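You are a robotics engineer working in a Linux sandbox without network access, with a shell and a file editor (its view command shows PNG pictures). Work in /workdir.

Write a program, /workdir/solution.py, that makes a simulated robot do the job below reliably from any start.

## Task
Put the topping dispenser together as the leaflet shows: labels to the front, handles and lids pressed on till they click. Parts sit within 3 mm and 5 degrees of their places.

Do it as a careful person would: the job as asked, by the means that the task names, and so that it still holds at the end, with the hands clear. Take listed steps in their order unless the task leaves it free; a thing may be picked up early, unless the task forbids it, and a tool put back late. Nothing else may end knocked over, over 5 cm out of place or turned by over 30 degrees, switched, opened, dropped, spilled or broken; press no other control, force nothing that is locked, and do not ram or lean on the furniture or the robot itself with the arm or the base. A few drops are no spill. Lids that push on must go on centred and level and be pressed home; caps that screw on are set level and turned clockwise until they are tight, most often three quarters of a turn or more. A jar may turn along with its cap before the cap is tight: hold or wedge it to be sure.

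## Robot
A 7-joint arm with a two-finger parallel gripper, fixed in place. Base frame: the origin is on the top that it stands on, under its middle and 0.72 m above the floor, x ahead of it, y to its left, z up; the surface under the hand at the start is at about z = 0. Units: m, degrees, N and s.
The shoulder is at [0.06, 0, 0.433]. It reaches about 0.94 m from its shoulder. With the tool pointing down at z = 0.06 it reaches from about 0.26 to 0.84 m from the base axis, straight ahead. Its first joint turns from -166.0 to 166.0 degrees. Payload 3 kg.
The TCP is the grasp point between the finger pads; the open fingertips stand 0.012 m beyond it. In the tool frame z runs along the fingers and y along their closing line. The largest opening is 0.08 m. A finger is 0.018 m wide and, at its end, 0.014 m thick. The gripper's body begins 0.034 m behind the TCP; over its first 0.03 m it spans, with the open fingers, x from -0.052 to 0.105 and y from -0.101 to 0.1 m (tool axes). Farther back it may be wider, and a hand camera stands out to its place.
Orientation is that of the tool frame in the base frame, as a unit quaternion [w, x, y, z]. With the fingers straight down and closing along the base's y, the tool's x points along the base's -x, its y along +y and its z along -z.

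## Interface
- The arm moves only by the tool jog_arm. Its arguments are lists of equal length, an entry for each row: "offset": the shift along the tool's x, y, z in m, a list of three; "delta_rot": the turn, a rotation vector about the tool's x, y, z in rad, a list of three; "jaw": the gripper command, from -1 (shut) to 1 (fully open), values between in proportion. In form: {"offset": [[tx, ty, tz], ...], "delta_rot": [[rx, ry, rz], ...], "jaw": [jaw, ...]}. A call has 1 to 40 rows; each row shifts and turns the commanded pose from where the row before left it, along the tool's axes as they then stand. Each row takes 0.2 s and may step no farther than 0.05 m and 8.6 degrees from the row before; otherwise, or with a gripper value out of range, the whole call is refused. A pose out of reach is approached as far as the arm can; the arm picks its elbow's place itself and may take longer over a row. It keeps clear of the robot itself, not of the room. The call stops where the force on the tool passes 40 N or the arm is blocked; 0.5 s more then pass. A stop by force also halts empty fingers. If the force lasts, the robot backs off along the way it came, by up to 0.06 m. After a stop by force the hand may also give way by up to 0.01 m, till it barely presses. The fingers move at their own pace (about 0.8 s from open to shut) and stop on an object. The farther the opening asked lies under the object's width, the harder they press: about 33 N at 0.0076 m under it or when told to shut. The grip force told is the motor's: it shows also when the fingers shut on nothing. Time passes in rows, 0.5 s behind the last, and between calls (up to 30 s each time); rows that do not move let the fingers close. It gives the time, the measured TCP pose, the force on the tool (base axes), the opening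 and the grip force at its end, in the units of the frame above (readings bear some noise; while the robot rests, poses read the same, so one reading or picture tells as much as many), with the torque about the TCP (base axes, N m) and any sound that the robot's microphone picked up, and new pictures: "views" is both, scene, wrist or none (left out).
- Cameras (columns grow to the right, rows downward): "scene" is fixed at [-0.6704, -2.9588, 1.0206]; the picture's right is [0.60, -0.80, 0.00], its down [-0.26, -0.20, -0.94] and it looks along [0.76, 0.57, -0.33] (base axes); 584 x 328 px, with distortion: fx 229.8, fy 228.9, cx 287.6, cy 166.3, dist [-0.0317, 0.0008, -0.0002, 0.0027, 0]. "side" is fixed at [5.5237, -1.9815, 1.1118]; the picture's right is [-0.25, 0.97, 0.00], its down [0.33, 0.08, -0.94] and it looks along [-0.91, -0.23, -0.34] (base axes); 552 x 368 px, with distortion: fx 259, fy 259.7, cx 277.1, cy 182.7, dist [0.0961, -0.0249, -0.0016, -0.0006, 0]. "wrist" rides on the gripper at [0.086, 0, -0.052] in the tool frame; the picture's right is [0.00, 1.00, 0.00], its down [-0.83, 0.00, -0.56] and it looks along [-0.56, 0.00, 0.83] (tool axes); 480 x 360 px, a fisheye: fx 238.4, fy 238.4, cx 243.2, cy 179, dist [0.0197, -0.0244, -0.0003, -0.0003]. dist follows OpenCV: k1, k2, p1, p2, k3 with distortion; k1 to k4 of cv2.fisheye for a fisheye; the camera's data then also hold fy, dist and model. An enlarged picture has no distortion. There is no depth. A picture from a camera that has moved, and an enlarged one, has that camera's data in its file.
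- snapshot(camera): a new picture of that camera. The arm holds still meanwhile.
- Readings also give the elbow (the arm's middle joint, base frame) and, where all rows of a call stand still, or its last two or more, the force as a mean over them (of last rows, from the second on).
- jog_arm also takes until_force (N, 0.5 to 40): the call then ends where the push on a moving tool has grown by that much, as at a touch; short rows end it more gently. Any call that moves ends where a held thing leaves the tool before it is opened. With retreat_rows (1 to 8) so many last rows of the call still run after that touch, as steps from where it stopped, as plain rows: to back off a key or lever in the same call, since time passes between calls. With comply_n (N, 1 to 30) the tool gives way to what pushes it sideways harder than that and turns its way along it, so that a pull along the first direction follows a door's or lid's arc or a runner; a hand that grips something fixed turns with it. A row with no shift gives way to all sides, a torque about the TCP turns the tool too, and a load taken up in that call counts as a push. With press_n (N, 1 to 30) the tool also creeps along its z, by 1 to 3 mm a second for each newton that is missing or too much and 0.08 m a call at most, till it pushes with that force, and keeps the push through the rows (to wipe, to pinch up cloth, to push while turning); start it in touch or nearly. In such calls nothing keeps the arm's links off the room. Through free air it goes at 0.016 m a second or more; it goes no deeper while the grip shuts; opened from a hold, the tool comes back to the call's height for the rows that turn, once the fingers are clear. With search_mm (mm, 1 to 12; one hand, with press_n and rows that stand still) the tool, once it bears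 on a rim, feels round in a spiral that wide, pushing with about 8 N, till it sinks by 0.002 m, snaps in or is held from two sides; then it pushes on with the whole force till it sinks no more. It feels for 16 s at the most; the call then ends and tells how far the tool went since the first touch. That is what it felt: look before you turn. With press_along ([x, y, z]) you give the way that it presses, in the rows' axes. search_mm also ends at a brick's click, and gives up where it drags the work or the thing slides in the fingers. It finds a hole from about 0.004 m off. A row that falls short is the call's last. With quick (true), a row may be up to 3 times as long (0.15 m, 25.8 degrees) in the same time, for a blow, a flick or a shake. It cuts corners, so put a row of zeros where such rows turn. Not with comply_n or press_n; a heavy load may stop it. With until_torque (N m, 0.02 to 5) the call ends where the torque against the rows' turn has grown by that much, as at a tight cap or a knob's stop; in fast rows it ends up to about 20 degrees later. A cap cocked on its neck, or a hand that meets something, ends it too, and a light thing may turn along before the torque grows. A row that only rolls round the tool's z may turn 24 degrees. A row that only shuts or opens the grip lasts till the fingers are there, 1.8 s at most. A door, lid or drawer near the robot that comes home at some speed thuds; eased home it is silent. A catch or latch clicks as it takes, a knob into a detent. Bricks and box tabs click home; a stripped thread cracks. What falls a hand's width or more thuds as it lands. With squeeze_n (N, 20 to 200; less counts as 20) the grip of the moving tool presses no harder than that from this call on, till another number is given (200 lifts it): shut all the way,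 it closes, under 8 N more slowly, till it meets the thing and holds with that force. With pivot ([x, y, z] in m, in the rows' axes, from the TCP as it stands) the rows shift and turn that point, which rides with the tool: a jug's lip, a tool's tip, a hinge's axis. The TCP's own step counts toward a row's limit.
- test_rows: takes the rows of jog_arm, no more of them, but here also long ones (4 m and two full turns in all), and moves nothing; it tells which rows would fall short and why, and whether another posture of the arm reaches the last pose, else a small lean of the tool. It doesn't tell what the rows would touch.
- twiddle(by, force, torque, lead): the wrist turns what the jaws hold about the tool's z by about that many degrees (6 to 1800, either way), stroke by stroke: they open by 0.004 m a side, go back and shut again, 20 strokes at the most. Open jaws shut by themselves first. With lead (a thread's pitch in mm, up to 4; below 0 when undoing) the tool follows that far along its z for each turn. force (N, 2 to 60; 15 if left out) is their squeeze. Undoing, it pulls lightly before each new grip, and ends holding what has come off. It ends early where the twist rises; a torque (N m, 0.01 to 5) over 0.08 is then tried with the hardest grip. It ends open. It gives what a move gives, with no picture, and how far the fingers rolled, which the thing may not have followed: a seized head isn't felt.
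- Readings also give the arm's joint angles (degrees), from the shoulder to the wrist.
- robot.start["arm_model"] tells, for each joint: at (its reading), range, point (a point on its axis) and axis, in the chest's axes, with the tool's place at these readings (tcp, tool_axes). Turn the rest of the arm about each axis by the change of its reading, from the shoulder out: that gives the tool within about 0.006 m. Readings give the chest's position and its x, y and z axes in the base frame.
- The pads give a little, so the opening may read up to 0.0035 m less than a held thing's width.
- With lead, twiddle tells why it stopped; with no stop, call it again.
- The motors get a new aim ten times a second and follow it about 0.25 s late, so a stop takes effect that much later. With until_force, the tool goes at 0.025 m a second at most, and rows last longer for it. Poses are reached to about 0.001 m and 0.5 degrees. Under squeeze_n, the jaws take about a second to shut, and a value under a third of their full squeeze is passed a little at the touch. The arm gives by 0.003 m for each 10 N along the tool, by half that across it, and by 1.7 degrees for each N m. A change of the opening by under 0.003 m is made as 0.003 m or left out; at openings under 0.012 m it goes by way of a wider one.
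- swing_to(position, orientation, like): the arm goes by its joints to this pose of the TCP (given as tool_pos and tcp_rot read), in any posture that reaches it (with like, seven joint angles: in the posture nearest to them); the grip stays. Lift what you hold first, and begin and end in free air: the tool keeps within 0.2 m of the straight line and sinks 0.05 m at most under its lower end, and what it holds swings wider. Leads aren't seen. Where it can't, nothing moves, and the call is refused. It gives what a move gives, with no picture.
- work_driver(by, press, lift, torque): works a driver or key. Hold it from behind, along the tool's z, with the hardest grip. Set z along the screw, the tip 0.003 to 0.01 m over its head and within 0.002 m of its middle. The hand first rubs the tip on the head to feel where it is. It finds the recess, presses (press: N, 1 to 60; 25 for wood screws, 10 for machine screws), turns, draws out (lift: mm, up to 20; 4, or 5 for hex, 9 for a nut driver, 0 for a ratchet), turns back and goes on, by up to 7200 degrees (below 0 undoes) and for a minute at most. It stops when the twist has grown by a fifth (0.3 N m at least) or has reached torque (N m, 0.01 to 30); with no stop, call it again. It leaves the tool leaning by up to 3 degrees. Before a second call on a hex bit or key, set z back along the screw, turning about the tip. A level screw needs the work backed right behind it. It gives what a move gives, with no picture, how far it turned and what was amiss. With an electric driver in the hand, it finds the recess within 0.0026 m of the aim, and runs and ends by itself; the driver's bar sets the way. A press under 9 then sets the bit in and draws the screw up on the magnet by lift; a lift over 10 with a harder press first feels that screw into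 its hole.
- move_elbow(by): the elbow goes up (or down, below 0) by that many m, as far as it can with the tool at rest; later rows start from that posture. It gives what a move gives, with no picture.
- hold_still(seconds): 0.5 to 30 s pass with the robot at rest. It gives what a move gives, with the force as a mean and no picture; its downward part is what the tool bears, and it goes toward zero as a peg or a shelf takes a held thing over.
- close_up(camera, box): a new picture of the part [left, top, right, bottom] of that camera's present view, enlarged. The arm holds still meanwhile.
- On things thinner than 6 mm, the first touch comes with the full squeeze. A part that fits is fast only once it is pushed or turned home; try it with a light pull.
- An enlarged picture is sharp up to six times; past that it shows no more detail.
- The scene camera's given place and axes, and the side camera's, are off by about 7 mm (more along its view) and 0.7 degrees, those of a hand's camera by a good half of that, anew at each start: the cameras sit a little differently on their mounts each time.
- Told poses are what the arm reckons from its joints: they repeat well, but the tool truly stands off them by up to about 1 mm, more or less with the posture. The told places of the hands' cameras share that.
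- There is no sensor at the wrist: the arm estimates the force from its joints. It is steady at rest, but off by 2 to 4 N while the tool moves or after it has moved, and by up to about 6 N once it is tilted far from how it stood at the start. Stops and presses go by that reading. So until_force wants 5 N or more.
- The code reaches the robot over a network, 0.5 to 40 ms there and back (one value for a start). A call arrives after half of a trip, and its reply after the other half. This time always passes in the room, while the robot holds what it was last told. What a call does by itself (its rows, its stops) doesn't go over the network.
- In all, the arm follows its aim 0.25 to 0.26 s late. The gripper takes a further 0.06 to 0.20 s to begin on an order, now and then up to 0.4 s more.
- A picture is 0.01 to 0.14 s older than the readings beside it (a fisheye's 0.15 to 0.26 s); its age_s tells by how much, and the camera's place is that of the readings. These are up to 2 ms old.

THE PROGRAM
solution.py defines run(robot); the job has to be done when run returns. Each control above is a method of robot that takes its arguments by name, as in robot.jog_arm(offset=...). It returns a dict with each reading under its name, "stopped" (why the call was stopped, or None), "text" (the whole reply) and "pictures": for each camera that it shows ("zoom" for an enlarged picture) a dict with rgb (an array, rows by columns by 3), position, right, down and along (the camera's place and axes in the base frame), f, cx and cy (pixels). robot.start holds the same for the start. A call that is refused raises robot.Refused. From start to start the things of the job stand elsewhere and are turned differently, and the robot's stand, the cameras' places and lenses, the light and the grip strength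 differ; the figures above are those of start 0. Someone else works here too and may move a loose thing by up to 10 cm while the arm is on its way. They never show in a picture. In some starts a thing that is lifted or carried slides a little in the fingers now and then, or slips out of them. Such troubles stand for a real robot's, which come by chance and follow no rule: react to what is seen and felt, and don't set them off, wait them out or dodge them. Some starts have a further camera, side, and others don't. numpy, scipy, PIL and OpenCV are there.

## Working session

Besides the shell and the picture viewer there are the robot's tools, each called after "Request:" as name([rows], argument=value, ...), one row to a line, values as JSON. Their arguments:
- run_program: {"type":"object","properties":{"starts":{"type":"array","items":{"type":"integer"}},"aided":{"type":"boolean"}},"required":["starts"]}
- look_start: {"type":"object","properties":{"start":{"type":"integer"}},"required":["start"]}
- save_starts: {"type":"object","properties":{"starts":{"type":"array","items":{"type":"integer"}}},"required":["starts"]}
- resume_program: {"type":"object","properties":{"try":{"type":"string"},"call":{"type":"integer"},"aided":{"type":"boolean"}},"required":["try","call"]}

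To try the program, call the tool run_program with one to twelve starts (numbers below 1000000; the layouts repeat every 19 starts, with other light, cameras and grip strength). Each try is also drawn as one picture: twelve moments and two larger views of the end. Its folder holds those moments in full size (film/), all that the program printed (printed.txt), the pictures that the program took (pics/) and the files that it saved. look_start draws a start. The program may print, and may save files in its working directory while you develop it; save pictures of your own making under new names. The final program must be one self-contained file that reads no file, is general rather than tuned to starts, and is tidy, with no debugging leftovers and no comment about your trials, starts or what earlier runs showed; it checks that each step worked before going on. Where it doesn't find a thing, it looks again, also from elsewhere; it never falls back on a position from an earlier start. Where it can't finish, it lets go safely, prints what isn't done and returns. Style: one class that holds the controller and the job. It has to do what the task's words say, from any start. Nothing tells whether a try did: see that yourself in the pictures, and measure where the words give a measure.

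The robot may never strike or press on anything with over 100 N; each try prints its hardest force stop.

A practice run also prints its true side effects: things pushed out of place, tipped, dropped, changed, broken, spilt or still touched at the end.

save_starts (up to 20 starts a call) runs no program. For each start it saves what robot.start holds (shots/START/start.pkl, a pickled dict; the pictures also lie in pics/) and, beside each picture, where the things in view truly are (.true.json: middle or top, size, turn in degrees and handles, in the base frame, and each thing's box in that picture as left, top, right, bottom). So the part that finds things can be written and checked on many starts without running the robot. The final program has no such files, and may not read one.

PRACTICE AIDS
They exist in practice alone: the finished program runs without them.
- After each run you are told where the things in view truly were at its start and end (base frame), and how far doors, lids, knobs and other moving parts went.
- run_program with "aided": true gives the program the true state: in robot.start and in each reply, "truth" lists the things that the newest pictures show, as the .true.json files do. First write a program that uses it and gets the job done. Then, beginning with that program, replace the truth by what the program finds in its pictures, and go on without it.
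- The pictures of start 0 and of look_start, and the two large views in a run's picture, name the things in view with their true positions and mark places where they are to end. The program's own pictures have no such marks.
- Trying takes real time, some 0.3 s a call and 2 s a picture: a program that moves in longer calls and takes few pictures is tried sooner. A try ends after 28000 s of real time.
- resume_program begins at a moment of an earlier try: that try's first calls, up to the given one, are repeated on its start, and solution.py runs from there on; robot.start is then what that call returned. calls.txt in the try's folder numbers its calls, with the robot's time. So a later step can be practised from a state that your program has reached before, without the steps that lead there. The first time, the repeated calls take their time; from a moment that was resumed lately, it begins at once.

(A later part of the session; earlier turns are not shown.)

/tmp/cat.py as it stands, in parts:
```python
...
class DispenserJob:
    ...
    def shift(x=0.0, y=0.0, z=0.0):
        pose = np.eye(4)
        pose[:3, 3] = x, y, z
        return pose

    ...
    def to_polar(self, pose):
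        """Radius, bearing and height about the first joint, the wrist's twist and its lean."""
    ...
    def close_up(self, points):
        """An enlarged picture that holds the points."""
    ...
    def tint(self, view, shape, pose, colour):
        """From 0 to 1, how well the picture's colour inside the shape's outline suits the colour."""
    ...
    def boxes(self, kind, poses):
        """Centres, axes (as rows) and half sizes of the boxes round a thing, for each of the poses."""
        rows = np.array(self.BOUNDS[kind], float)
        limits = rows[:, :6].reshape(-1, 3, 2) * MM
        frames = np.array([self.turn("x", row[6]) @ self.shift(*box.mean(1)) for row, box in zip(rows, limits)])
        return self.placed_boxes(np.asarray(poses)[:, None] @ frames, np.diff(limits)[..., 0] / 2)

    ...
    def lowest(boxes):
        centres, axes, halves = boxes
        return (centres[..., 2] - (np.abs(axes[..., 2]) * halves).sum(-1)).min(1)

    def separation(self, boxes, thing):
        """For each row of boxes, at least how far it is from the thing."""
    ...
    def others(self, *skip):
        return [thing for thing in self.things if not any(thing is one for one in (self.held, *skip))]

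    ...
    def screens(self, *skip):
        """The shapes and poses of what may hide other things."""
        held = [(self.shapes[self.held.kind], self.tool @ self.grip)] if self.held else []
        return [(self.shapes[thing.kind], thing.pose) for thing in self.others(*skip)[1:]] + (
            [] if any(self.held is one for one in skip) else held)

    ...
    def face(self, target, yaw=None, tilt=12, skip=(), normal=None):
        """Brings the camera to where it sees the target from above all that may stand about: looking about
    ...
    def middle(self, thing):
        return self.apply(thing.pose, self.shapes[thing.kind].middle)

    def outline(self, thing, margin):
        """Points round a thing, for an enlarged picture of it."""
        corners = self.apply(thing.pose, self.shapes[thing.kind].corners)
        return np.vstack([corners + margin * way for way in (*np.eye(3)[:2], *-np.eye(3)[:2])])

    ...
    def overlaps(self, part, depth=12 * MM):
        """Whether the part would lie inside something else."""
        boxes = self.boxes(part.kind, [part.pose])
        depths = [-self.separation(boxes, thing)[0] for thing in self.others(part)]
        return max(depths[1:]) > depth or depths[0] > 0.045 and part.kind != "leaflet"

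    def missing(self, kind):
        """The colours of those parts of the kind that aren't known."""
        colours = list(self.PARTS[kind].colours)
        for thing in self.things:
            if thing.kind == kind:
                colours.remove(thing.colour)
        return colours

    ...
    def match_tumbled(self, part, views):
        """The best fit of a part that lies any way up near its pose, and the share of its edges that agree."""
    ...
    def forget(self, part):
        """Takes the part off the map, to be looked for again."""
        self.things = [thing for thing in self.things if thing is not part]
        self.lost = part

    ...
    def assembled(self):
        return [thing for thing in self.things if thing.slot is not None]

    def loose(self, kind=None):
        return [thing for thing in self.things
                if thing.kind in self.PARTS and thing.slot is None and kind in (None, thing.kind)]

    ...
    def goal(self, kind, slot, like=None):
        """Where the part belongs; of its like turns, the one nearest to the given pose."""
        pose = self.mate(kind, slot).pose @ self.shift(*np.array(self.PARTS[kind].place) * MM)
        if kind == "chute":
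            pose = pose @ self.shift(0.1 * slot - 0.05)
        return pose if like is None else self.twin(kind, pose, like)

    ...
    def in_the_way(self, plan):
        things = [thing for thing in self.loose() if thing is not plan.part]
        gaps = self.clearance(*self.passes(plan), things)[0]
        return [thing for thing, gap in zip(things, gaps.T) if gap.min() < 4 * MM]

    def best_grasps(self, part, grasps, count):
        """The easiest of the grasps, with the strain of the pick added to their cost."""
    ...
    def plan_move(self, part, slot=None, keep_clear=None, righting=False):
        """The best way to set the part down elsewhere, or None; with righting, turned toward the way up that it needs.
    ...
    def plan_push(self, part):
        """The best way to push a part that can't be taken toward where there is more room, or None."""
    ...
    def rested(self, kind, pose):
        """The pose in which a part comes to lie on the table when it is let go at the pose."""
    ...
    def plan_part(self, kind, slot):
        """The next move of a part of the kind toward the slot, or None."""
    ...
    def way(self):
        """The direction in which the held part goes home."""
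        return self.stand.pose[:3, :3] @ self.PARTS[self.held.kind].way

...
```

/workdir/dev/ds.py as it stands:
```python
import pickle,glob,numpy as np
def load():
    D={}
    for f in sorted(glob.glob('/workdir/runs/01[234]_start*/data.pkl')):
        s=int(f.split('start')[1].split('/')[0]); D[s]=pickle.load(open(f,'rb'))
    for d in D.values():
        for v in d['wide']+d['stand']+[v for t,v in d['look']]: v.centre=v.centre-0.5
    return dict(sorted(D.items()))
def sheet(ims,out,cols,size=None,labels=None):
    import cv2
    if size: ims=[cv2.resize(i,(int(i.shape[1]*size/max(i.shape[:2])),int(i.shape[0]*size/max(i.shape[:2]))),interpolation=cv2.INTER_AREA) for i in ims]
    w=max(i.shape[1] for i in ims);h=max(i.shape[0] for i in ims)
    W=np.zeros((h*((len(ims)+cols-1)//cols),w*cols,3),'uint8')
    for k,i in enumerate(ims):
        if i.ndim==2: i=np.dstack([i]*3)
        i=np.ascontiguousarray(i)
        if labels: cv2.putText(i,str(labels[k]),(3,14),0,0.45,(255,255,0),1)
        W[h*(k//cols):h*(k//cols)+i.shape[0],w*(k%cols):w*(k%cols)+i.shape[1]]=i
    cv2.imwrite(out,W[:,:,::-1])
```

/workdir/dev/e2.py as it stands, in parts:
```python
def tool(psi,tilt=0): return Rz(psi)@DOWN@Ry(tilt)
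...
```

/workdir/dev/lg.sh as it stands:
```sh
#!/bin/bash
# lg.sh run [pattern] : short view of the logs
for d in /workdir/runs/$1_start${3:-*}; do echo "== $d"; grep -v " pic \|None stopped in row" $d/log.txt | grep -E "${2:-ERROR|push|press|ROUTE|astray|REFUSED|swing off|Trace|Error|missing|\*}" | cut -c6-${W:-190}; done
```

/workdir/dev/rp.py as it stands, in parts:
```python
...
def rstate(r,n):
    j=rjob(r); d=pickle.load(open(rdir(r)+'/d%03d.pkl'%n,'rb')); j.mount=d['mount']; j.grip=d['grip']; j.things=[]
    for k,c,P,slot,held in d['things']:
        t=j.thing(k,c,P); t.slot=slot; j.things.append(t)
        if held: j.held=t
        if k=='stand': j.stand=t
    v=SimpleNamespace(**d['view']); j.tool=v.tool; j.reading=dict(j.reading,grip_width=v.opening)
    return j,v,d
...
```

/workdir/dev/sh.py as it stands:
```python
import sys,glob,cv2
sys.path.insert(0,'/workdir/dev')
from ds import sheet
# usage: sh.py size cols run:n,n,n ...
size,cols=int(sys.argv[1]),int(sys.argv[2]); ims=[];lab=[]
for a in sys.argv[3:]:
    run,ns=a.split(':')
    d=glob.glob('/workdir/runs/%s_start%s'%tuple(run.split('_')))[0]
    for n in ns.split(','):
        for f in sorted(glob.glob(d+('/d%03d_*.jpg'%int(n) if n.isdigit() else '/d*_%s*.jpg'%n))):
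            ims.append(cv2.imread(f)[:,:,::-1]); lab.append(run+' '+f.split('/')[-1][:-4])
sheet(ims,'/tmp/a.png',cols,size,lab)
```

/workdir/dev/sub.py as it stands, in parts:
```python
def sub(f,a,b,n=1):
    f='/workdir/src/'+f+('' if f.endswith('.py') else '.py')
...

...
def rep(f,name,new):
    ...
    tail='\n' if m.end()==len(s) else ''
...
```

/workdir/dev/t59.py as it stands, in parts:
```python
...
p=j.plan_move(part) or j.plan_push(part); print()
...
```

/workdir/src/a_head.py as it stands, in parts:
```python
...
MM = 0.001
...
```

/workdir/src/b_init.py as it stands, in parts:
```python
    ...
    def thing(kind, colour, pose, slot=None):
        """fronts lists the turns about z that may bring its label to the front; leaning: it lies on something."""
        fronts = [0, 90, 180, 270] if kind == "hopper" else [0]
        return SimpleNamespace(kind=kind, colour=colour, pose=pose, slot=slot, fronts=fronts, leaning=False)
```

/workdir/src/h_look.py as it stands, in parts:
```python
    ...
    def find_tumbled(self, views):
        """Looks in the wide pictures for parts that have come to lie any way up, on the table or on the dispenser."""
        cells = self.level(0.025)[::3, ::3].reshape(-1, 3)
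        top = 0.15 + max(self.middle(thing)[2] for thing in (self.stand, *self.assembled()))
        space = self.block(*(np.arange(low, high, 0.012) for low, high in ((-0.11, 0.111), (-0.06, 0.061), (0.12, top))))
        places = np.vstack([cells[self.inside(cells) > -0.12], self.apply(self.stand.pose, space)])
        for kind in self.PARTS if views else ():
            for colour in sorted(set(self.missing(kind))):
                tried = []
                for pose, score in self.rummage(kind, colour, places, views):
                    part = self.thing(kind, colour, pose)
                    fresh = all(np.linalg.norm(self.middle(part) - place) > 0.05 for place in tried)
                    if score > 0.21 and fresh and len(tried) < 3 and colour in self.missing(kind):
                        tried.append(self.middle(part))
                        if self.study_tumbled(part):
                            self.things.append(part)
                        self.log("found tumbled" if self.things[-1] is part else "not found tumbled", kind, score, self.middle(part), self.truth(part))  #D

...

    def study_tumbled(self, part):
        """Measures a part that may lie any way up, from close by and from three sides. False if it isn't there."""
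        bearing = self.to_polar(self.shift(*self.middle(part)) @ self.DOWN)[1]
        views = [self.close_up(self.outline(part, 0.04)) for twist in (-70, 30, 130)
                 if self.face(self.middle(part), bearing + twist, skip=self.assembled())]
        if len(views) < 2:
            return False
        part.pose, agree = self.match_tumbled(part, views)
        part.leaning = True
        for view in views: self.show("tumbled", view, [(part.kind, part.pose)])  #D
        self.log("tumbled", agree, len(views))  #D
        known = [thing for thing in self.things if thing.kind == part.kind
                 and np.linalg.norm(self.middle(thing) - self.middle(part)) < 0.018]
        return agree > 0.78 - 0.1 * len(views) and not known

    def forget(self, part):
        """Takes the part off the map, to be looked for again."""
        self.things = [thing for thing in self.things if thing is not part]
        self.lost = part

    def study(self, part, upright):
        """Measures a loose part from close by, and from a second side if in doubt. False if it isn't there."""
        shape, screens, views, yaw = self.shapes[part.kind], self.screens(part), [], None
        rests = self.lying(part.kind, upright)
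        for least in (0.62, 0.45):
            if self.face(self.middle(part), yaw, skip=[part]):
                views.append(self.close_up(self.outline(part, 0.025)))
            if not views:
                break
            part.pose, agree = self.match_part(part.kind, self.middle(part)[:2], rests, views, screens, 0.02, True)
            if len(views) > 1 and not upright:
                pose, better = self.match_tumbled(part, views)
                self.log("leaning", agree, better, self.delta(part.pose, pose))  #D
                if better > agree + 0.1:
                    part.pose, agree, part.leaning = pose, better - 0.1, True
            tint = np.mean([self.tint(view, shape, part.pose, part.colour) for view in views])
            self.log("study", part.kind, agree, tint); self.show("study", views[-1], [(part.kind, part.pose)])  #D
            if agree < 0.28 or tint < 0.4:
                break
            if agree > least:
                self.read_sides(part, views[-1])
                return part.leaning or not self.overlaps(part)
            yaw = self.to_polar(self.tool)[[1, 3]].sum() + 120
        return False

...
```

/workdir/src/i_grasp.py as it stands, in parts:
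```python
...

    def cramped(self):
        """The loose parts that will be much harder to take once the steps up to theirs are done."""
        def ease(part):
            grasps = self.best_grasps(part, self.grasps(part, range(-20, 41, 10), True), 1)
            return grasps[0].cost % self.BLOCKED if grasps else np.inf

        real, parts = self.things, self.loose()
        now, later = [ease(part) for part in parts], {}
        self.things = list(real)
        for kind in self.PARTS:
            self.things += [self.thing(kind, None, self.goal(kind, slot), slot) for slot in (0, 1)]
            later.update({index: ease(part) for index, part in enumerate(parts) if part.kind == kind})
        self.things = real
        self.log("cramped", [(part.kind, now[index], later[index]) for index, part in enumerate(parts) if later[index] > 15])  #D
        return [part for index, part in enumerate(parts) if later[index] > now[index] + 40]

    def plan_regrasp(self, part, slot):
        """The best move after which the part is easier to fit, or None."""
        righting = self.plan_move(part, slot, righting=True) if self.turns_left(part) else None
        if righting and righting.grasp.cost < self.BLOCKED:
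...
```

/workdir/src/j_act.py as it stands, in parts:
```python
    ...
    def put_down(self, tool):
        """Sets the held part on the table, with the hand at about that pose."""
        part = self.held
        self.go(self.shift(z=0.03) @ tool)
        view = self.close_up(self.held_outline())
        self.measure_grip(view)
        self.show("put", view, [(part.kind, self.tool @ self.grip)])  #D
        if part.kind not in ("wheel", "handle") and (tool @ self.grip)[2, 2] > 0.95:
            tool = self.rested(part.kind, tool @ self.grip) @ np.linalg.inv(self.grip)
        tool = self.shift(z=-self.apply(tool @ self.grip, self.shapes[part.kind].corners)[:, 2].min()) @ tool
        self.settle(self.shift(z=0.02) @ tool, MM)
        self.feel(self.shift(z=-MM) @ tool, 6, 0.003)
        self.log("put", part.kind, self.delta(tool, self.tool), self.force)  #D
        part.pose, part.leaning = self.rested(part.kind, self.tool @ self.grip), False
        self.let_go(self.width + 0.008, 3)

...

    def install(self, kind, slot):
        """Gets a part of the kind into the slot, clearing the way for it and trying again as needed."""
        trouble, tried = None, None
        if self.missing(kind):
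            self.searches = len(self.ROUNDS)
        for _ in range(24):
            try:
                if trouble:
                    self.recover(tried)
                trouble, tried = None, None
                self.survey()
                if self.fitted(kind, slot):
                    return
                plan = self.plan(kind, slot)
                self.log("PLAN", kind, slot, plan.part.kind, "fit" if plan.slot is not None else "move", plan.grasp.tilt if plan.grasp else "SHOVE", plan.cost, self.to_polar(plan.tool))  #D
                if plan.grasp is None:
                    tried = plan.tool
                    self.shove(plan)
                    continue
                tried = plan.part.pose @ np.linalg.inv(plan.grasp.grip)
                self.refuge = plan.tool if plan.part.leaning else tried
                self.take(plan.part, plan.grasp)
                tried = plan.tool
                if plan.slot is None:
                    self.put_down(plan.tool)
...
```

```bash
cd /workdir; export OMP_NUM_THREADS=1; W=170 dev/lg.sh 032 "ERROR|DROPPED|SABOTAGE|HANGING|found|SHOVE|FELL|PLAN" 25 | tail -n +14 | head -50
```

```text
 131 ERROR chute 1 the arm was stopped
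 133 DROPPED chute [0.346 -0.04 0.163] T[-0.8 0.1 86.20] y0.5 t0
 137 FELL IN chute
 137 PLAN chute 0 chute fit 20 24.77 [0.356 5.32 0.147 -48.18 0 20.00]
 154 ERROR chute 0 the arm was stopped
 156 DROPPED chute [0.466 -0.099 0.051] T[-53.90 54.60 64.50] y50.0 t90
 200 found chute black 0.864 [0.519 -0.153 0.028] T[0.5 -0 -0.2] y0.2 t90
 220 found handle white 0.841 [0.565 -0.204 0.01] T[0.7 0.3 -0.1] y66.0 t0
 220 PLAN chute 0 chute move -25 69.19 [0.415 -19.15 0.07 -70.85 0 65.00]
 263 PLAN chute 0 chute fit 40 24.43 [0.356 5.32 0.147 41.82 -0 40.00]
 312 PLAN wheel 1 wheel fit 20 76.63 [0.254 -1.55 0.134 144.10 30.57 18.11]
 343 SABOTAGE wheel [127.00 37.00 194.00]
 346 ERROR wheel 1 the arm was stopped
 348 DROPPED wheel [0.319 -0.12 0.229] T[59.90 -51.50 211.20] y-55.1 t90
 370 found wheel red 0.741 [0.26 -0.069 0.018] T[0.9 -0.5 0] y0.4 t90
 370 PLAN wheel 1 wheel move 0 123.24 [0.521 -7.29 0.018 -52.71 0 0]
 415 PLAN wheel 1 wheel fit 20 75.81 [0.254 -1.55 0.134 144.10 30.57 18.11]
 472 ERROR wheel 0 there is no way to take a wheel and fit it
 497 found wheel red 0.735 [0.26 -0.068 0.018] T[0.6 -0.2 0.2] y0.4 t90
 497 ERROR wheel 0 there is no way to take a wheel and fit it
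 523 found wheel red 0.575 [0.259 -0.068 0.018] T[0.5 -0.4 -0.1] y0.4 t90
 523 ERROR wheel 0 there is no way to take a wheel and fit it
 548 found wheel red 0.698 [0.26 -0.069 0.018] T[0.7 -0.5 0.1] y0.4 t90
 548 ERROR wheel 0 there is no way to take a wheel and fit it
 573 found wheel red 0.715 [0.26 -0.068 0.018] T[0.6 -0.4 0.2] y0.3 t90
 573 ERROR wheel 0 there is no way to take a wheel and fit it
 598 found wheel red 0.727 [0.259 -0.068 0.018] T[0.5 -0.3 0.2] y0.4 t90
 598 ERROR wheel 0 there is no way to take a wheel and fit it
 624 found wheel red 0.714 [0.26 -0.068 0.018] T[0.8 -0.3 0.2] y0.4 t90
 624 ERROR wheel 0 there is no way to take a wheel and fit it
 649 found wheel red 0.712 [0.26 -0.068 0.018] T[0.8 -0.2 0.3] y0.4 t90
 649 ERROR wheel 0 there is no way to take a wheel and fit it
 674 found wheel red 0.706 [0.26 -0.068 0.018] T[0.8 -0.4 0.1] y0.4 t90
 674 ERROR wheel 0 there is no way to take a wheel and fit it
 699 found wheel red 0.731 [0.26 -0.068 0.018] T[0.8 -0.4 0.1] y0.4 t90
 699 ERROR wheel 0 there is no way to take a wheel and fit it
 725 found wheel red 0.719 [0.26 -0.068 0.018] T[0.7 -0.5 0] y0.4 t90
 725 ERROR wheel 0 there is no way to take a wheel and fit it
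 750 found wheel red 0.71 [0.26 -0.068 0.018] T[0.8 -0.4 0.2] y0.4 t90
 750 ERROR wheel 0 there is no way to take a wheel and fit it
 775 found wheel red 0.727 [0.26 -0.068 0.018] T[0.6 -0.5 0.4] y0.3 t90
 775 ERROR wheel 0 there is no way to take a wheel and fit it
 800 found wheel red 0.725 [0.26 -0.068 0.018] T[1.10 -0.3 0.2] y0.4 t90
 800 ERROR wheel 0 there is no way to take a wheel and fit it
 825 found wheel red 0.722 [0.26 -0.068 0.018] T[0.9 -0.3 0.1] y0.4 t90
 825 ERROR wheel 0 there is no way to take a wheel and fit it
 850 found wheel red 0.732 [0.26 -0.068 0.018] T[0.8 -0.5 0.1] y0.4 t90
 850 ERROR wheel 0 there is no way to take a wheel and fit it
 875 found wheel red 0.721 [0.259 -0.068 0.018] T[0.4 -0.3 0.1] y0.4 t90
 875 ERROR wheel 0 there is no way to take a wheel and fit it
```

```bash
cd /workdir; export OMP_NUM_THREADS=1; W=170 dev/lg.sh 032 "ERROR|DROPPED|SABOTAGE|HANGING|found|SHOVE|FELL|PLAN|shove" 27 | tail -n +12 | head -50; cat dev/t59.py
```

```text
 109 found handle white 0.847 [0.421 0.15 0.01] T[0.7 -0.3 -0.1] y-82.0 t0
 113 found handle white 0.822 [0.478 0.166 0.01] T[1.00 -0.8 0.1] y-60.0 t0
 144 found hopper green 0.755 [0.464 0.576 0.048] T[-0.1 -0.8 -0.2] y0.3 t0
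 144 PLAN chute 0 chute fit 0 1.10 [0.552 68.90 0.147 112.67 0 -0]
 167 SABOTAGE chute [-49.00 -28.00 126.00]
 170 ERROR chute 0 the arm was stopped
 172 DROPPED chute [0.259 0.484 0.162] T[55.50 46.70 167.80] y-81.9 t90
 219 not found chute black 0.416 [0.188 0.436 0.031] T[-16.40 -1.10 -5.10] y-82.1 t90
 227 not found chute black 0.355 [0.526 0.157 0.028] T[213.70 -22.10 -13.80] y71.2 t0
 233 not found chute black 0.197 [0.526 0.256 0.028] T[214.50 77.30 -14.00] y70.6 t0
 252 found tumbled chute 0.511 [0.204 0.437 0.036] T[0.3 -0.5 -0.1] y-0.5 t90
 252 PLAN chute 0 chute fit 10 6.33 [0.552 68.90 0.147 112.67 0 10.00]
 313 shove 270 126 inf
 313 shove 285 125 inf
 313 shove 300 125 inf
 313 shove 315 125 inf
 313 shove 330 123 inf
 313 shove 345 128 inf
 313 ERROR chute 1 there is no way to take a chute and fit it
 362 not found chute black 0.464 [0.179 0.45 0.028] T[-25.20 12.80 -8.00] y-87.6 t90
 368 not found chute black 0.259 [0.219 0.649 0.031] T[-40.30 132.50 -88.00] y0.9 t0
 385 found chute black 0.182 [0.573 0.503 0.062] T[314.40 -13.00 -57.30] y-87.8 t0
 385 PLAN chute 1 hopper move 0 32.33 [0.376 51.91 0.08 -51.91 0 0]
 442 PLAN chute 1 chute move 20 74.51 [0.437 37.19 0.028 142.81 0 -20.00]
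 450 ERROR chute 1 it isn't where it lay
 492 not found chute black 0.554 [0.174 0.452 0.028] T[-30.40 14.90 -8.00] y89.8 t90
 502 not found chute black 0.512 [0.239 -0.191 0.031] T[35.00 -628.10 -5.10] y15.1 t90
 508 not found chute black 0.503 [0.345 -0.157 0.028] T[140.50 -593.80 -8.00] y15.1 t90
 517 not found chute black 0.468 [0.218 0.45 0.028] T[14.00 12.50 -8.00] y-86.4 t90
 537 found tumbled chute 0.59 [0.204 0.437 0.036] T[0.4 -0.5 -0.4] y-0.4 t90
 537 shove 270 126 inf
 537 shove 285 125 inf
 537 shove 300 125 inf
 537 shove 315 126 inf
 537 shove 330 123 inf
 537 shove 345 128 inf
 537 ERROR chute 1 there is no way to take a chute and fit it
 594 not found chute black 0.445 [0.182 0.415 0.028] T[-22.40 -22.40 -8.00] y-72.0 t90
 601 not found chute black 0.347 [0.238 0.677 0.028] T[-21.30 160.90 -91.00] y-7.9 t0
 608 not found chute black 0.265 [0.077 0.193 0.031] T[-126.60 -243.80 -5.00] y-75.1 t90
 625 not found chute black 0.183 [0.368 0.512 0.077] T[108.70 -4.10 -42.30] y-18.3 t0
 649 found tumbled chute 0.58 [0.204 0.437 0.035] T[0.1 -0.5 -0.6] y-0.5 t90
 649 shove 270 126 inf
 649 shove 285 125 inf
 649 shove 300 125 inf
 649 shove 315 126 inf
 649 shove 330 124 inf
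 649 shove 345 128 inf
 649 ERROR chute 1 there is no way to take a chute and fit it
 705 not found chute black 0.437 [0.181 0.445 0.031] T[-22.60 8.00 -5.00] y-55.1 t90
from rp import *
r=sys.argv[1]; j,v,d=rstate(r,int(sys.argv[2])); kind=d['items'][0][0]; j.held=None
j0=rstate(r,14)[0]
part=j.thing(kind,j.missing(kind)[0],d['items'][0][1]); j.things.append(part); part.leaning=len(sys.argv)>3
j.table+=[j0.middle(t)[:2] for t in j0.loose()]+[j.middle(t)[:2] for t in j.loose()]+list(j.apply(j.stand.pose,j.shapes['stand'].corners)[:,:2])
print('loc',(np.linalg.solve(j.stand.pose,j.shift(*j.middle(part)))[:3,3]*1000).round(),'axes',np.linalg.solve(j.stand.pose,part.pose)[:3,:3].T.round(2).tolist(),j.to_polar(j.shift(*j.middle(part))@j.DOWN)[:2])
b=j.boxes(kind,[part.pose]); print([(t.kind,round(j.separation(b,t)[0]*1000)) for t in j.others(part) if j.separation(b,t)[0]<0.08])
print([(g.tilt,round(g.cost)) for g in j.best_grasps(part,j.grasps(part,range(-40,61,10),True),6)])
j.log=lambda *a:print(a[1:],end=' ') if a[0]=='shove' else 0
p=j.plan_move(part) or j.plan_push(part); print()
for n in range(3):
    print(p and (p.part.kind,p.grasp and p.grasp.tilt,p.cost)); 
    if not p: break
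    bl=j.in_the_way(p); print([t.kind for t in bl])
    if not bl: break
    print([(g.tilt,round(g.cost)) for g in j.best_grasps(bl[0],j.grasps(bl[0],range(-40,61,10),True),6)])
    p=j.plan_move(bl[0],keep_clear=p) or j.plan_push(bl[0])
```

```bash
cd /workdir/dev; export OMP_NUM_THREADS=1; ls ../runs/032_start25/d0{2,3,4}*.jpg | xargs -n1 basename | tr '\n' ' '; echo;  ls ../runs/032_start27/d0{1,2}*.jpg | xargs -n1 basename | tr '\n' ' '; echo; python3 t59.py 032_25 37; python3 t59.py 032_27 26 L
```

```text
d020_put_chute.jpg d021_take_chute.jpg d022_take_chute.jpg d023_align_chute.jpg d024_align_chute.jpg d025_seated_chute.jpg d026_take_wheel.jpg d027_take_wheel.jpg d028_study_wheel.jpg d029_take_wheel.jpg d030_take_wheel.jpg d031_put_wheel.jpg d032_take_wheel.jpg d033_take_wheel.jpg d034_align_wheel.jpg d035_align_wheel.jpg d036_seated_wheel.jpg d037_study_wheel.jpg d038_study_wheel.jpg d039_study_wheel.jpg d040_study_wheel.jpg d041_study_wheel.jpg d042_study_wheel.jpg d043_study_wheel.jpg d044_study_wheel.jpg d045_study_wheel.jpg d046_study_wheel.jpg d047_study_wheel.jpg d048_study_wheel.jpg d049_study_wheel.jpg 
d010_study_lid.jpg d011_study_handle.jpg d012_study_handle.jpg d013_study_hopper.jpg d014_take_chute.jpg d015_take_chute.jpg d016_study_chute.jpg d017_study_chute.jpg d018_study_chute.jpg d019_tumbled_chute.jpg d020_tumbled_chute.jpg d021_tumbled_chute.jpg d022_take_chute.jpg d023_take_chute.jpg d024_align_chute.jpg d025_align_chute.jpg d026_seated_chute.jpg d027_study_chute.jpg d028_study_chute.jpg d029_study_chute.jpg 
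loc [130. -42.  18.] axes [[0.94, 0.35, 0.0], [-0.35, 0.94, 0.0], [-0.0, 0.0, 1.0]] [  0.21 -18.91]
[('robot', 73), ('stand', -4), ('hopper', -2), ('wheel', 76), ('chute', 41)]
[]
(270, 170, np.float64(inf)) (285, 173, np.float64(inf)) 
NoneTraceback (most recent call last):
  File "/workdir/dev/t59.py", line 4, in <module>
    part=j.thing(kind,j.missing(kind)[0],d['items'][0][1]); j.things.append(part); part.leaning=len(sys.argv)>3
                      ~~~~~~~~~~~~~~~^^^
IndexError: list index out of range
```

```bash
cd /workdir/dev; export OMP_NUM_THREADS=1; python3 t59.py 032_27 21 L; grep -n "pic" ../runs/032_start27/log.txt | grep -v wide | sed -n 26,40p | tr '\n' ' '; python3 sh.py 500 2 032_25:37 032_27:21
```

```text
loc [-107.  -74.   36.] axes [[0.28, 0.9, 0.34], [0.1, 0.33, -0.94], [-0.96, 0.29, 0.0]] [ 0.46 71.71]
[('stand', -3), ('leaflet', -5)]
[]
(270, 125, np.float64(30.73482770750826)) (285, 125, np.float64(23.30115087541998)) (300, 125, np.float64(16.884861615163302)) (315, 125, np.float64(16.88486161516236)) (330, 123, np.float64(16.88486161516319)) (345, 128, np.float64(16.88486161516338)) 
('chute', None, np.float64(-277.24178458678864))
[]
118: 514  313    pic 26 130: 586  362    pic 27 133: 596  368    pic 28 136: 609  375    pic 29 139: 633  385    pic 30 143: 649  404    pic 31 145: 655  411    pic 32 150: 685  429    pic 33 156: 708  450    pic 34 164: 775  492    pic 35 167: 788  502    pic 36 170: 798  508    pic 37 175: 809  517    pic 38 177: 843  537    pic 39 178: 843  537    pic 40 
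```

View /tmp/a.png

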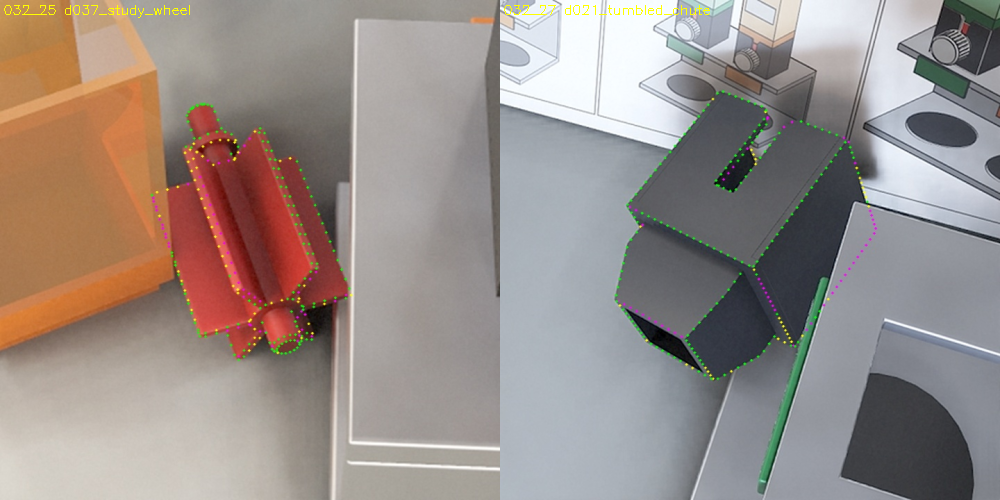

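```bash
cd /workdir/dev; export OMP_NUM_THREADS=1; cat sub.py; cat > t60.py <<'E'
from rp import *
import re
for f in sorted(glob.glob('/workdir/runs/03[012]_start*/log.txt')):
    r=f.split('/')[-2].replace('_start','_'); L=open(f).read().splitlines(); n=0
    for i,l in enumerate(L):
        m=re.search(r' tumbled (\S+) (\d)$',l)
        if m and float(m[1])>0.4 and n<5:
            n+=1; k=int(m[2]); pics=[int(x.split()[-1]) for x in L[i-k:i]]
            j,v,d=rstate(r,pics[0]); kind,pose=d['items'][0]; views=[rstate(r,p)[1] for p in pics]
            col=(j.missing(kind) or ['black'])[0]
            b=j.boxes(kind,[pose]); sep=min([j.separation(b,t)[0] for t in j.loose()]+[1])
            print(r,pics[0],kind,m[1],[round(j.tint(v,j.shapes[kind],pose,col),2) for v in views],round(sep*1000),L[i+1][10:].split('T')[0][:18],L[i+1].split('T')[-1][:25])
E
python3 t60.py
```

```text
def sub(f,a,b,n=1):
    f='/workdir/src/'+f+('' if f.endswith('.py') else '.py')
    s=open(f).read(); assert a in s,(f,a); open(f,'w').write(s.replace(a,b,n))

import re
def rep(f,name,new):
    p='/workdir/src/'+f+'.py'; s=open(p).read()
    m=re.search(r'(    @\w+\n)?    def %s\(.*?(?=\n\n    (?:@|def |# -)|\n\n\ndef |\Z)'%name,s,re.S); assert m,name
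    tail='\n' if m.end()==len(s) else ''
    open(p,'w').write(s[:m.start()]+new.strip('\n')+tail+s[m.end():])
031_26 16 chute 0.84 [1.0, 1.0, 1.0] 106 found tumbled chut [0.5 -0.5 -0.4] y0.3 t33
031_26 26 chute 0.838 [1.0, 1.0, 1.0] 94 found tumbled chut [0.8 0.3 -0.2] y-0.2 t90
031_29 24 chute 0.812 [1.0, 1.0, 1.0] 80 found tumbled chut [0.4 0.5 -0.6] y0.9 t0
031_31 24 chute 0.88 [1.0, 1.0, 1.0] 84 found tumbled chut [0.7 -0.5 0.2] y-0.2 t0
031_37 28 wheel 0.478 [0.0, 0.0, 0.0] 127 not found tumbled  [-200.10 235.10 57.80] y5
031_37 31 wheel 0.425 [0.99, 1.0, 0.92] 134 not found tumbled  [0.2 2.30 -3.90] y-4.6 t9
031_37 34 wheel 0.412 [1.0, 0.99, 0.56] 127 not found tumbled  [0.9 -1.60 -16.00] y-1.5 
031_37 45 wheel 0.931 [0.55, 0.31, 0.86] 157 found tumbled whee [-33.10 29.20 -91.40] y12
031_37 51 wheel 0.605 [1.0, 1.0, 0.82] 47 found tumbled whee [-1.00 0.4 -1.10] y-0.5 t
032_19 20 chute 0.833 [1.0, 1.0, 1.0] 88 found tumbled chut [-0 -0.1 -0.3] y-0.5 t34
032_22 69 wheel 0.738 [1.0, 1.0, 1.0] 165 found tumbled whee [-0.7 0.1 0] y-0.1 t56
032_22 107 wheel 0.756 [1.0, 1.0, 1.0] 166 found tumbled whee [-0.9 0.1 0.2] y136.9 t56
032_23 79 handle 0.414 [0.0, 0.69, 0.0] -20 not found tumbled  [-48.70 356.30 49.40] y49
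032_23 111 handle 0.565 [0.0, 0.0, 0.0] 156 found tumbled hand [-254.10 272.00 41.70] y6
032_23 154 handle 0.404 [0.28, 0.6, 0.0] -20 not found tumbled  [47.20 247.50 -69.60] y61
032_24 37 chute 0.461 [1.0, 1.0, 1.0] 128 not found tumbled  [2.50 -0.1 -11.50] y0.4 t
032_24 40 chute 0.631 [0.0, 0.79, 0.0] -55 found tumbled chut [34.90 259.30 -66.00] y-2
032_24 51 chute 0.443 [1.0, 0.82, 0.0] 52 not found tumbled  [197.80 -166.70 -61.00] y
032_24 65 chute 0.463 [1.0, 1.0, 0.0] 53 not found tumbled  [193.90 -164.80 -86.20] y
032_24 76 chute 0.472 [1.0, 1.0, 1.0] 130 not found tumbled  [-0.2 -1.00 -11.20] y0.4 
032_27 19 chute 0.72 [1.0, 1.0, 1.0] 172 found tumbled chut [0.3 -0.5 -0.1] y-0.5 t90
032_27 39 chute 0.725 [1.0, 1.0, 1.0] 75 found tumbled chut [0.4 -0.5 -0.4] y-0.4 t90
032_27 47 chute 0.724 [1.0, 1.0, 1.0] 75 found tumbled chut [0.1 -0.5 -0.6] y-0.5 t90
032_27 55 chute 0.722 [1.0, 1.0, 1.0] 75 found tumbled chut [0.1 -0.5 0] y-0.4 t90
032_27 64 chute 0.742 [1.0, 1.0, 1.0] 75 found tumbled chut [0.2 -0.5 -0] y-0.4 t90
```

```bash
cd /workdir/dev; export OMP_NUM_THREADS=1; python3 - <<'E'
from sub import *
rep('h_look','study_tumbled','''
    def study_tumbled(self, part):
        """Measures a part that may lie any way up, from close by and from three sides. False if it isn't there."""
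        bearing = self.to_polar(self.shift(*self.middle(part)) @ self.DOWN)[1]
        views = [self.close_up(self.outline(part, 0.04)) for twist in (-70, 30, 130)
                 if self.face(self.middle(part), bearing + twist, skip=self.assembled())]
        if len(views) < 2:
            return False
        part.pose, agree = self.match_tumbled(part, views)
        part.leaning = True
        for view in views: self.show("tumbled", view, [(part.kind, part.pose)])  #D
        self.log("tumbled", agree, len(views))  #D
        return agree > 0.78 - 0.1 * len(views) and self.tinted(part, views) and not self.mistaken(part)

    def tinted(self, part, views):
        return np.mean([self.tint(view, self.shapes[part.kind], part.pose, part.colour) for view in views]) > 0.4

    def mistaken(self, part):
        """Whether a known part has been taken for this one, which seems to lean on something."""
        boxes = self.boxes(part.kind, [part.pose])
        return (any(self.separation(boxes, thing)[0] < -0.025 for thing in self.loose())
                or any(np.linalg.norm(self.middle(thing) - self.middle(part)) < 0.018
                       for thing in self.assembled() if thing.colour == part.colour))
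''')
sub('h_look','''            tint = np.mean([self.tint(view, shape, part.pose, part.colour) for view in views])
            self.log("study", part.kind, agree, tint); self.show("study", views[-1], [(part.kind, part.pose)])  #D
            if agree < 0.28 or tint < 0.4:''','''            self.log("study", part.kind, agree); self.show("study", views[-1], [(part.kind, part.pose)])  #D
            if agree < 0.28 or not self.tinted(part, views):''')
sub('h_look','''                return part.leaning or not self.overlaps(part)''','''                return not (self.mistaken(part) if part.leaning else self.overlaps(part))''')
sub('h_look','''        shape, screens, views, yaw = self.shapes[part.kind], self.screens(part), [], None
''','''        screens, views, yaw = self.screens(part), [], None
''')
E
grep -n "study\|agree" ../runs/032_start27/log.txt | sed -n 20,40p | cut -c1-150;  grep -n "leaning" ../runs/032_start27/log.txt | head -8 | cut -c1-150; python3 sh.py 400 2 032_27:29,30
```

```text
138: 633  385 study chute 0.49 0.5
163: 775  492 study chute 0.259 0.412
166: 788  502 study chute 0.203 0.809
169: 798  508 study chute 0.141 0
174: 809  517 study chute 0.234 1.00
193: 931  594 study chute 0.227 1.00
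196: 942  601 study chute 0.34 0
199: 954  608 study chute 0.153 0
202: 963  615 study chute 0.317 1.00
205: 983  625 study chute 0.397 0.5
225:1091  705 study chute 0.221 1.00
228:1100  711 study chute 0.308 0.114
231:1113  718 study chute 0.141 0
234:1126  725 study chute 0.335 1.00
237:1148  736 study chute 0.222 0.5
257:1267  814 study chute 0.232 1.00
260:1278  820 study chute 0.339 1.00
263:1300  830 study chute 0.224 1.00
266:1315  846 study chute 0.297 0.612
269:1339  852 study chute 0.39 1.00
272:1353  866 study chute 0.311 0.186
137: 633  385 leaning 0.337 0.59 [9.20 -39.20 60.90 -27.00 -37.30 -95.00]
204: 983  625 leaning 0.201 0.497 [-70.90 6.30 77.40 -150.60 -11.90 62.40]
236:1148  736 leaning 0.191 0.322 [-5.20 4.30 44.50 25.20 120.40 52.30]
262:1300  830 leaning 0.224 0.289 [22.20 -53.20 -24.60 -57.20 43.60 -78.70]
268:1339  852 leaning 0.262 0.49 [-59.40 -2.60 75.20 -72.40 70.90 -68.70]
328:1648 1057 leaning 0.257 0.319 [-79.50 19.20 98.60 137.60 14.80 -33.00]
334:1678 1077 leaning 0.229 0.454 [-53.20 -62.40 46.40 126.50 -126.40 -0.1]
360:1817 1172 leaning 0.304 0.279 [69.20 9.70 -20.10 17.40 -113.10 -1.20]
```

View /tmp/a.png

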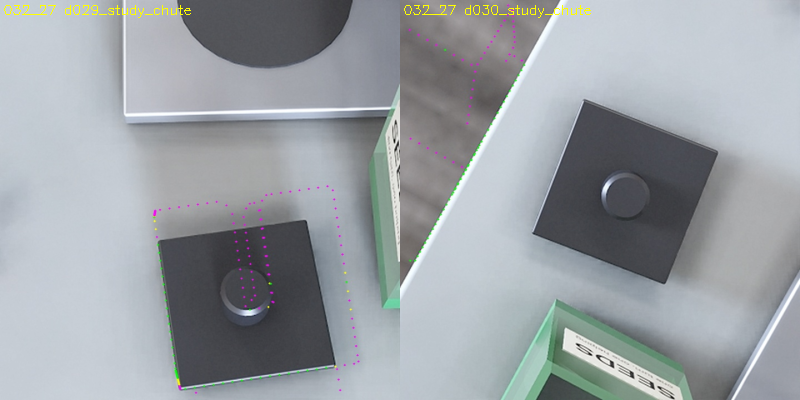

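```bash
cd /workdir/dev; export OMP_NUM_THREADS=1; python3 - <<'E'
from sub import *
rep('h_look','mistaken','''
    def mistaken(self, part):
        """Whether a part that seems to lean on something would hang in the air, or is a known one."""
        boxes = self.boxes(part.kind, [part.pose])
        return (min(self.lowest(boxes)[0], *(self.separation(boxes, thing)[0] for thing in self.others(part))) > 8 * MM
                or any(self.separation(boxes, thing)[0] < -0.025 for thing in self.loose())
                or any(np.linalg.norm(self.middle(thing) - self.middle(part)) < 0.018
                       for thing in self.assembled() if thing.colour == part.colour))
''')
rep('i_grasp','cramped','''
    def cramped(self):
        """Those newly found parts that will be much harder to take once the steps up to theirs are done."""
        def ease(part):
            grasps = self.best_grasps(part, self.grasps(part, range(-20, 41, 10), True), 1)
            return grasps[0].cost % self.BLOCKED if grasps else np.inf

        real, parts = self.things, [part for part in self.loose() if part.new]
        now, later = [ease(part) for part in parts], {}
        self.things = list(real)
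        for kind in self.PARTS:
            self.things += [self.thing(kind, None, self.goal(kind, slot), slot) for slot in (0, 1)]
            later.update({index: ease(part) for index, part in enumerate(parts) if part.kind == kind})
        self.things = real
        self.log("cramped", [(part.kind, now[index], later[index]) for index, part in enumerate(parts) if later[index] > 15])  #D
        for index, part in enumerate(parts):
            part.new = later[index] >= now[index] + 40
        return [part for part in parts if part.new]
''')
rep('i_grasp','plan','''
    def unblock(self, plan):
        """The plan, or the move that has to come first because a loose part is in its way. None if there is none."""
        for _ in range(4):
            blockers = self.in_the_way(plan) if plan else []
            if not blockers:
                return plan
            plan = self.plan_move(blockers[0], keep_clear=plan) or self.plan_push(blockers[0])
        return None

    def plan(self, kind, slot):
        """The next move toward getting a part into the slot: first of all, of what is or will be in the way."""
        strays = [part for part in self.loose() if part.leaning] + self.cramped()
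        plans = (self.unblock(self.plan_move(part) or self.plan_push(part)) for part in strays)
        return next(filter(None, plans), None) or self.unblock(self.plan_part(kind, slot))
''')
sub('b_init','''        """fronts lists the turns about z that may bring its label to the front; leaning: it lies on something."""
        fronts = [0, 90, 180, 270] if kind == "hopper" else [0]
        return SimpleNamespace(kind=kind, colour=colour, pose=pose, slot=slot, fronts=fronts, leaning=False)''','''        """A thing on the map. fronts lists the turns about z that may bring its label to the front; it is
        leaning if it lies on something, and new until the place where it lies is known to have room."""
        fronts = [0, 90, 180, 270] if kind == "hopper" else [0]
        return SimpleNamespace(kind=kind, colour=colour, pose=pose, slot=slot, fronts=fronts, leaning=False, new=True)''')
sub('j_act','''        part.pose, part.leaning = self.rested(part.kind, self.tool @ self.grip), False
''','''        part.pose, part.leaning, part.new = self.rested(part.kind, self.tool @ self.grip), False, False
''')
sub('j_act','''                plan = self.plan(kind, slot)
''','''                plan = self.plan(kind, slot)
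                if plan is None:
                    self.start_over(kind, next(dead_ends))
''')
sub('j_act','''        trouble, tried = None, None
        if self.missing(kind):''','''        trouble, tried, dead_ends = None, None, itertools.count(1)
        if self.missing(kind):''')
sub('j_act','''    def install(self, kind, slot):''','''    def start_over(self, kind, count):
        """There is no way on with the parts as they are mapped: they are looked for anew, but only a few times."""
        for part in self.loose(kind):
            self.forget(part)
        raise (RuntimeError if count < 4 else LookupError)(f"there is no way to take a {kind} and fit it")

    def install(self, kind, slot):''')
E
cat t41.py
```

```text
from t10 import *
import os
def fake(j):
    j.n=[0,0.]
    def swing(q):
        j.n[0]+=1; j.n[1]+=0.8+np.degrees(np.abs(q-j.angles).max())/42; j.angles=q; j.tool=j.forward(q[None])[0][0]; return True
    def jog(path,rest=0,**k):
        for p in path:
            q,ok=j.solve(p[None],j.angles[None],j.joint_range[:,1]); j.angles=q[0]; j.tool=j.forward(q)[0][0]
            if not ok[0]: return False
        return True
    j.swing=swing; j.jog=jog; j.reading=dict(j.reading,stopped=None)
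    def op(w): j.jaw=w/0.04-1; j.reading['grip_width']=w
    j.set_jaw=op
if __name__=='__main__':
 for s in ([int(a) for a in sys.argv[1:]] or D):
    j=world(s); j.things=[t for t in j.things if t.pose[2,3]>-0.5]; out=[]; t0=time.time(); tc=[]; fake(j)
    if os.environ.get('V'): j.log=lambda *a:print('   ',k,*a) if k==os.environ['V'] else 0
    j.table+=[j.middle(t)[:2] for t in j.loose()]+list(j.apply(j.stand.pose,j.shapes['stand'].corners)[:,:2])
    for k in j.PARTS:
        order=sorted((0,1),key=lambda sl:j.to_polar(j.stand.pose@j.shift(0.1*sl-0.05)@j.DOWN)[0])
        for slot in order:
            for n in range(6):
                keep=list(j.things)
                try: p=j.plan(k,slot)
                except RuntimeError as e:
                    j.things=keep; out.append('FAIL '+k); part=j.loose(k)[0]; part.pose=j.goal(k,slot); part.slot=slot; break
                j.log('PLAN',p.slot,p.cost,j.to_polar(p.tool))
                T=p.part.pose@np.linalg.inv(p.grasp.grip); j.set_jaw(p.grasp.opening); j.n=[0,0]
                t1=time.time(); ok=j.fly(j.shift(z=0.08)@T); tc.append(time.time()-t1); c='f%d'%j.n[0] if ok else 'NOFLY'
                if not ok: j.swing(j.postures([j.shift(z=0.08)@T])[0][0])
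                if not j.jog(j.line(j.tool,T,0.005)): c+=' DOWN!'
                j.held,j.grip,j.width=p.part,p.grasp.grip,p.grasp.width
                j.jog([j.shift(z=0.02)@T]); j.n=[0,0]
                goal=j.shift(z=0.03)@p.tool if p.slot is None else j.before(p.tool,p.standoff)
                if os.environ.get('V')==k and os.environ.get('P'):
                    w=j.low_way(goal) or [goal]; a,rm=j.postures(w)
                    for u in range(0,len(w),4): print(j.to_polar(w[u]),np.degrees(a[u]).round(),rm[u].round())
                if j.creep(goal): c+=' h%d'%j.n[0] if j.n[0] else ''
                else: c+=' FLOWN' if j.fly(goal) else ' STUCK'
                if not j.jog(j.line(j.tool,p.tool,0.005)): c+=' IN!'
                j.held=None; j.set_jaw(j.width+0.01)
                if p.cost>60: c+=' c%.0f'%p.cost
                if p.slot is None: p.part.pose=j.rested(p.part.kind,p.tool@p.grasp.grip)
                else: p.part.pose=j.goal(k,slot); p.part.slot=slot
                j.rise(0.06)
                if j.tool[2,3]-p.tool[2,3]<0.055: c+=' r%.0f'%((j.tool[2,3]-p.tool[2,3])*1000)
                if p.slot is None: out.append('mv-%s %s'%(p.part.kind[:2],c))
                else: out.append('%s %s'%(k[:2].upper(),c)); break
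            else:
                out.append('LOOP '+k); part=j.loose(k)[0]; part.pose=j.goal(k,slot); part.slot=slot
    print(s,'|'.join(out),'%.0fs %.1f'%(time.time()-t0,max(tc)),flush=True)
```

```bash
cd /workdir/dev; export OMP_NUM_THREADS=1; python3 - <<'E'
s=open('t41.py').read()
s=s.replace('''                try: p=j.plan(k,slot)
                except RuntimeError as e:
''','''                p=j.plan(k,slot)
                if p is None or p.grasp is None:
''').replace("if p.slot is None: p.part.pose=j.rested(p.part.kind,p.tool@p.grasp.grip)","if p.slot is None: p.part.pose=j.rested(p.part.kind,p.tool@p.grasp.grip); p.part.new=False")
open('t41.py','w').write(s)
E
(python3 t41.py 0 1 2 3 4 5 6 7 8 9 > /tmp/t41a.txt 2>&1 &) ; sed 's/^print(.loc./j.things=[t for t in j.things if t.colour!="orange"]\n&/' t59.py > t59b.py; python3 t59b.py 032_25 37; python3 t41.py 10 11 12 13 14 15 16 17 18 > /tmp/t41b.txt 2>&1; sleep 20; cat /tmp/t41a.txt /tmp/t41b.txt | sed 's/ f1//g'
```

```text
loc [130. -42.  18.] axes [[0.94, 0.35, 0.0], [-0.35, 0.94, 0.0], [-0.0, 0.0, 1.0]] [  0.21 -18.91]
[('robot', 73), ('stand', -4), ('wheel', 76), ('chute', 41)]
[]
(0, 172, np.float64(inf)) (15, 175, np.float64(inf)) (30, 173, np.float64(inf)) (45, 172, np.float64(inf)) (60, 171, np.float64(inf)) (75, 170, np.float64(inf)) (90, 170, np.float64(inf)) (270, 170, np.float64(inf)) (285, 173, np.float64(inf)) (300, 169, np.float64(inf)) (315, 172, np.float64(inf)) (330, 170, np.float64(inf)) (345, 170, np.float64(inf)) 
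None
0 CH|CH f2|mv-wh f2 h2 c103|WH f2 h1|mv-wh f2 h1 c87|WH|mv-ha f2 h1 c126|HA f2|mv-ha f2 h1 c119|HA f2 h1|HO f2 h3 c68|HO h1|LI f2|LI 32s 0.3
1 CH|CH|WH f2 c66|mv-ho|WH f2|mv-ha f2 h1 c126|HA|mv-ha f2 h1 c108|HA f2|HO f2 h3|HO|LI|LI f2 h1 25s 0.3
2 CH|CH f2|WH f2 h1|mv-wh f2 c75|WH h1|mv-ha f2 h1 c152|HA f2 h3 c65|mv-ha f2 h1 c130|HA f2 h1|HO f2 h1|HO h1|LI f2|LI h1 24s 0.3
3 CH|CH f2|WH f2|mv-ho f2|WH f2|mv-ha f2 h1 c104|HA f2|mv-ha f2 c109|HA f2|HO f2|HO f2|LI f2|LI 25s 0.8
4 CH|CH|WH f2 h1|mv-wh f2 h1 c108|WH f2 h1|mv-ha f2 h1 c136|HA f2 h3|mv-ho f2 h1|mv-ha f2 h2 c106|HA f2 h2|HO f2 h1|HO|LI f2 h2|LI f2 33s 1.0
5 CH|CH f2 h2|WH f2 h1 c65|mv-wh f3 c130|WH f2 h1 c60|mv-ha f2 h2 c116|HA f2|mv-ha h1 c111|HA f2|HO f2|HO f2 h2|LI f2|LI 30s 2.2
6 mv-ho c98|CH h1|CH f2|WH f2 h1 c76|mv-wh f2 c95|WH|mv-ha f2 h2 c154|HA f2 FLOWN c79|mv-ha h3 c122|HA f2 h2|HO f2 h2|HO f2 h1|LI|LI h1 41s 0.4
7 CH|CH|WH c63|mv-ho f2 h1|WH f2|mv-ha f2 h2 c124|HA f2 h2|mv-ha f2 h1 c107|HA f2 h1|HO f2|HO f2 h1|LI|LI h1 32s 0.5
8 CH|CH f2 h1|WH f2 h2 c86|mv-wh f2 c116|WH f2 c67|mv-ha f2 h2 c102|HA f2 h1|mv-ha f2 h1 c98|HA f2|HO f2|HO f2|LI f2 h1|LI f2 h1 29s 1.2
10 CH|CH f2 h1|WH f2|WH|mv-ha f2 c111|HA f2|mv-ha c135|HA h1|HO f2|HO f2 h2|LI|LI h1 22s 0.2
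11 CH|CH f2 h1|WH f2|mv-ho f2|WH f2|mv-ha f2 h1 c111|HA f2|mv-ha f2 h3 c119|HA f2 h1|HO f2|HO f2|LI f2|LI 25s 0.3
12 CH|CH f2|WH f2|WH f2|mv-ha f2 h1 c120|HA f3 h2|mv-ha f2 h1 c120|HA f2|HO f2 h1|HO f2 h3|LI f2 h2|LI 23s 1.6
13 CH|CH h1|WH f2 h1|WH f2|mv-ha f2 h1 c117|HA|mv-ha f2 h1 c129|HA f2|HO|HO f2|LI f2|LI 22s 0.3
14 CH h1|CH|mv-wh f2 c106|WH f2 h1|mv-ho h1|WH f2|mv-ha f2 h1 c105|HA f2|mv-ha f2 h2 c123|HA f2|HO|HO f2 h1|LI f2|LI h1 40s 0.5
15 CH|CH f2 h3|mv-wh f2 h1 c75|WH|mv-wh f2 h1 c78|WH h1|mv-ha h1 c111|HA f2|mv-ha f2 h1 c115|HA f2 h1|HO f2 h1|HO|LI f2 h1|LI h1 34s 0.3
16 CH h1|CH f2 h1 c62|WH f2|WH|mv-ha f2 c121|HA f2 h1|mv-ha f2 h1 c122|HA|HO f2 h2|HO f2 h1|LI f2 h1|LI 25s 0.4
17 CH h1|CH|WH f2|mv-ho f2|WH f2|mv-ha f2 h1 c108|HA f2|mv-ha f2 c120|HA|HO|HO f2|LI h1|LI 27s 0.3
18 CH h2|CH h1|WH f2 h4 c151|WH f2 h4 c156|mv-ha f2 h1 c231|HA f2 h5 c160|mv-ha f2 h2 c142|HA f2 c62|HO f2|HO f2 h1|LI f2 h1|LI f2 53s 1.3
```

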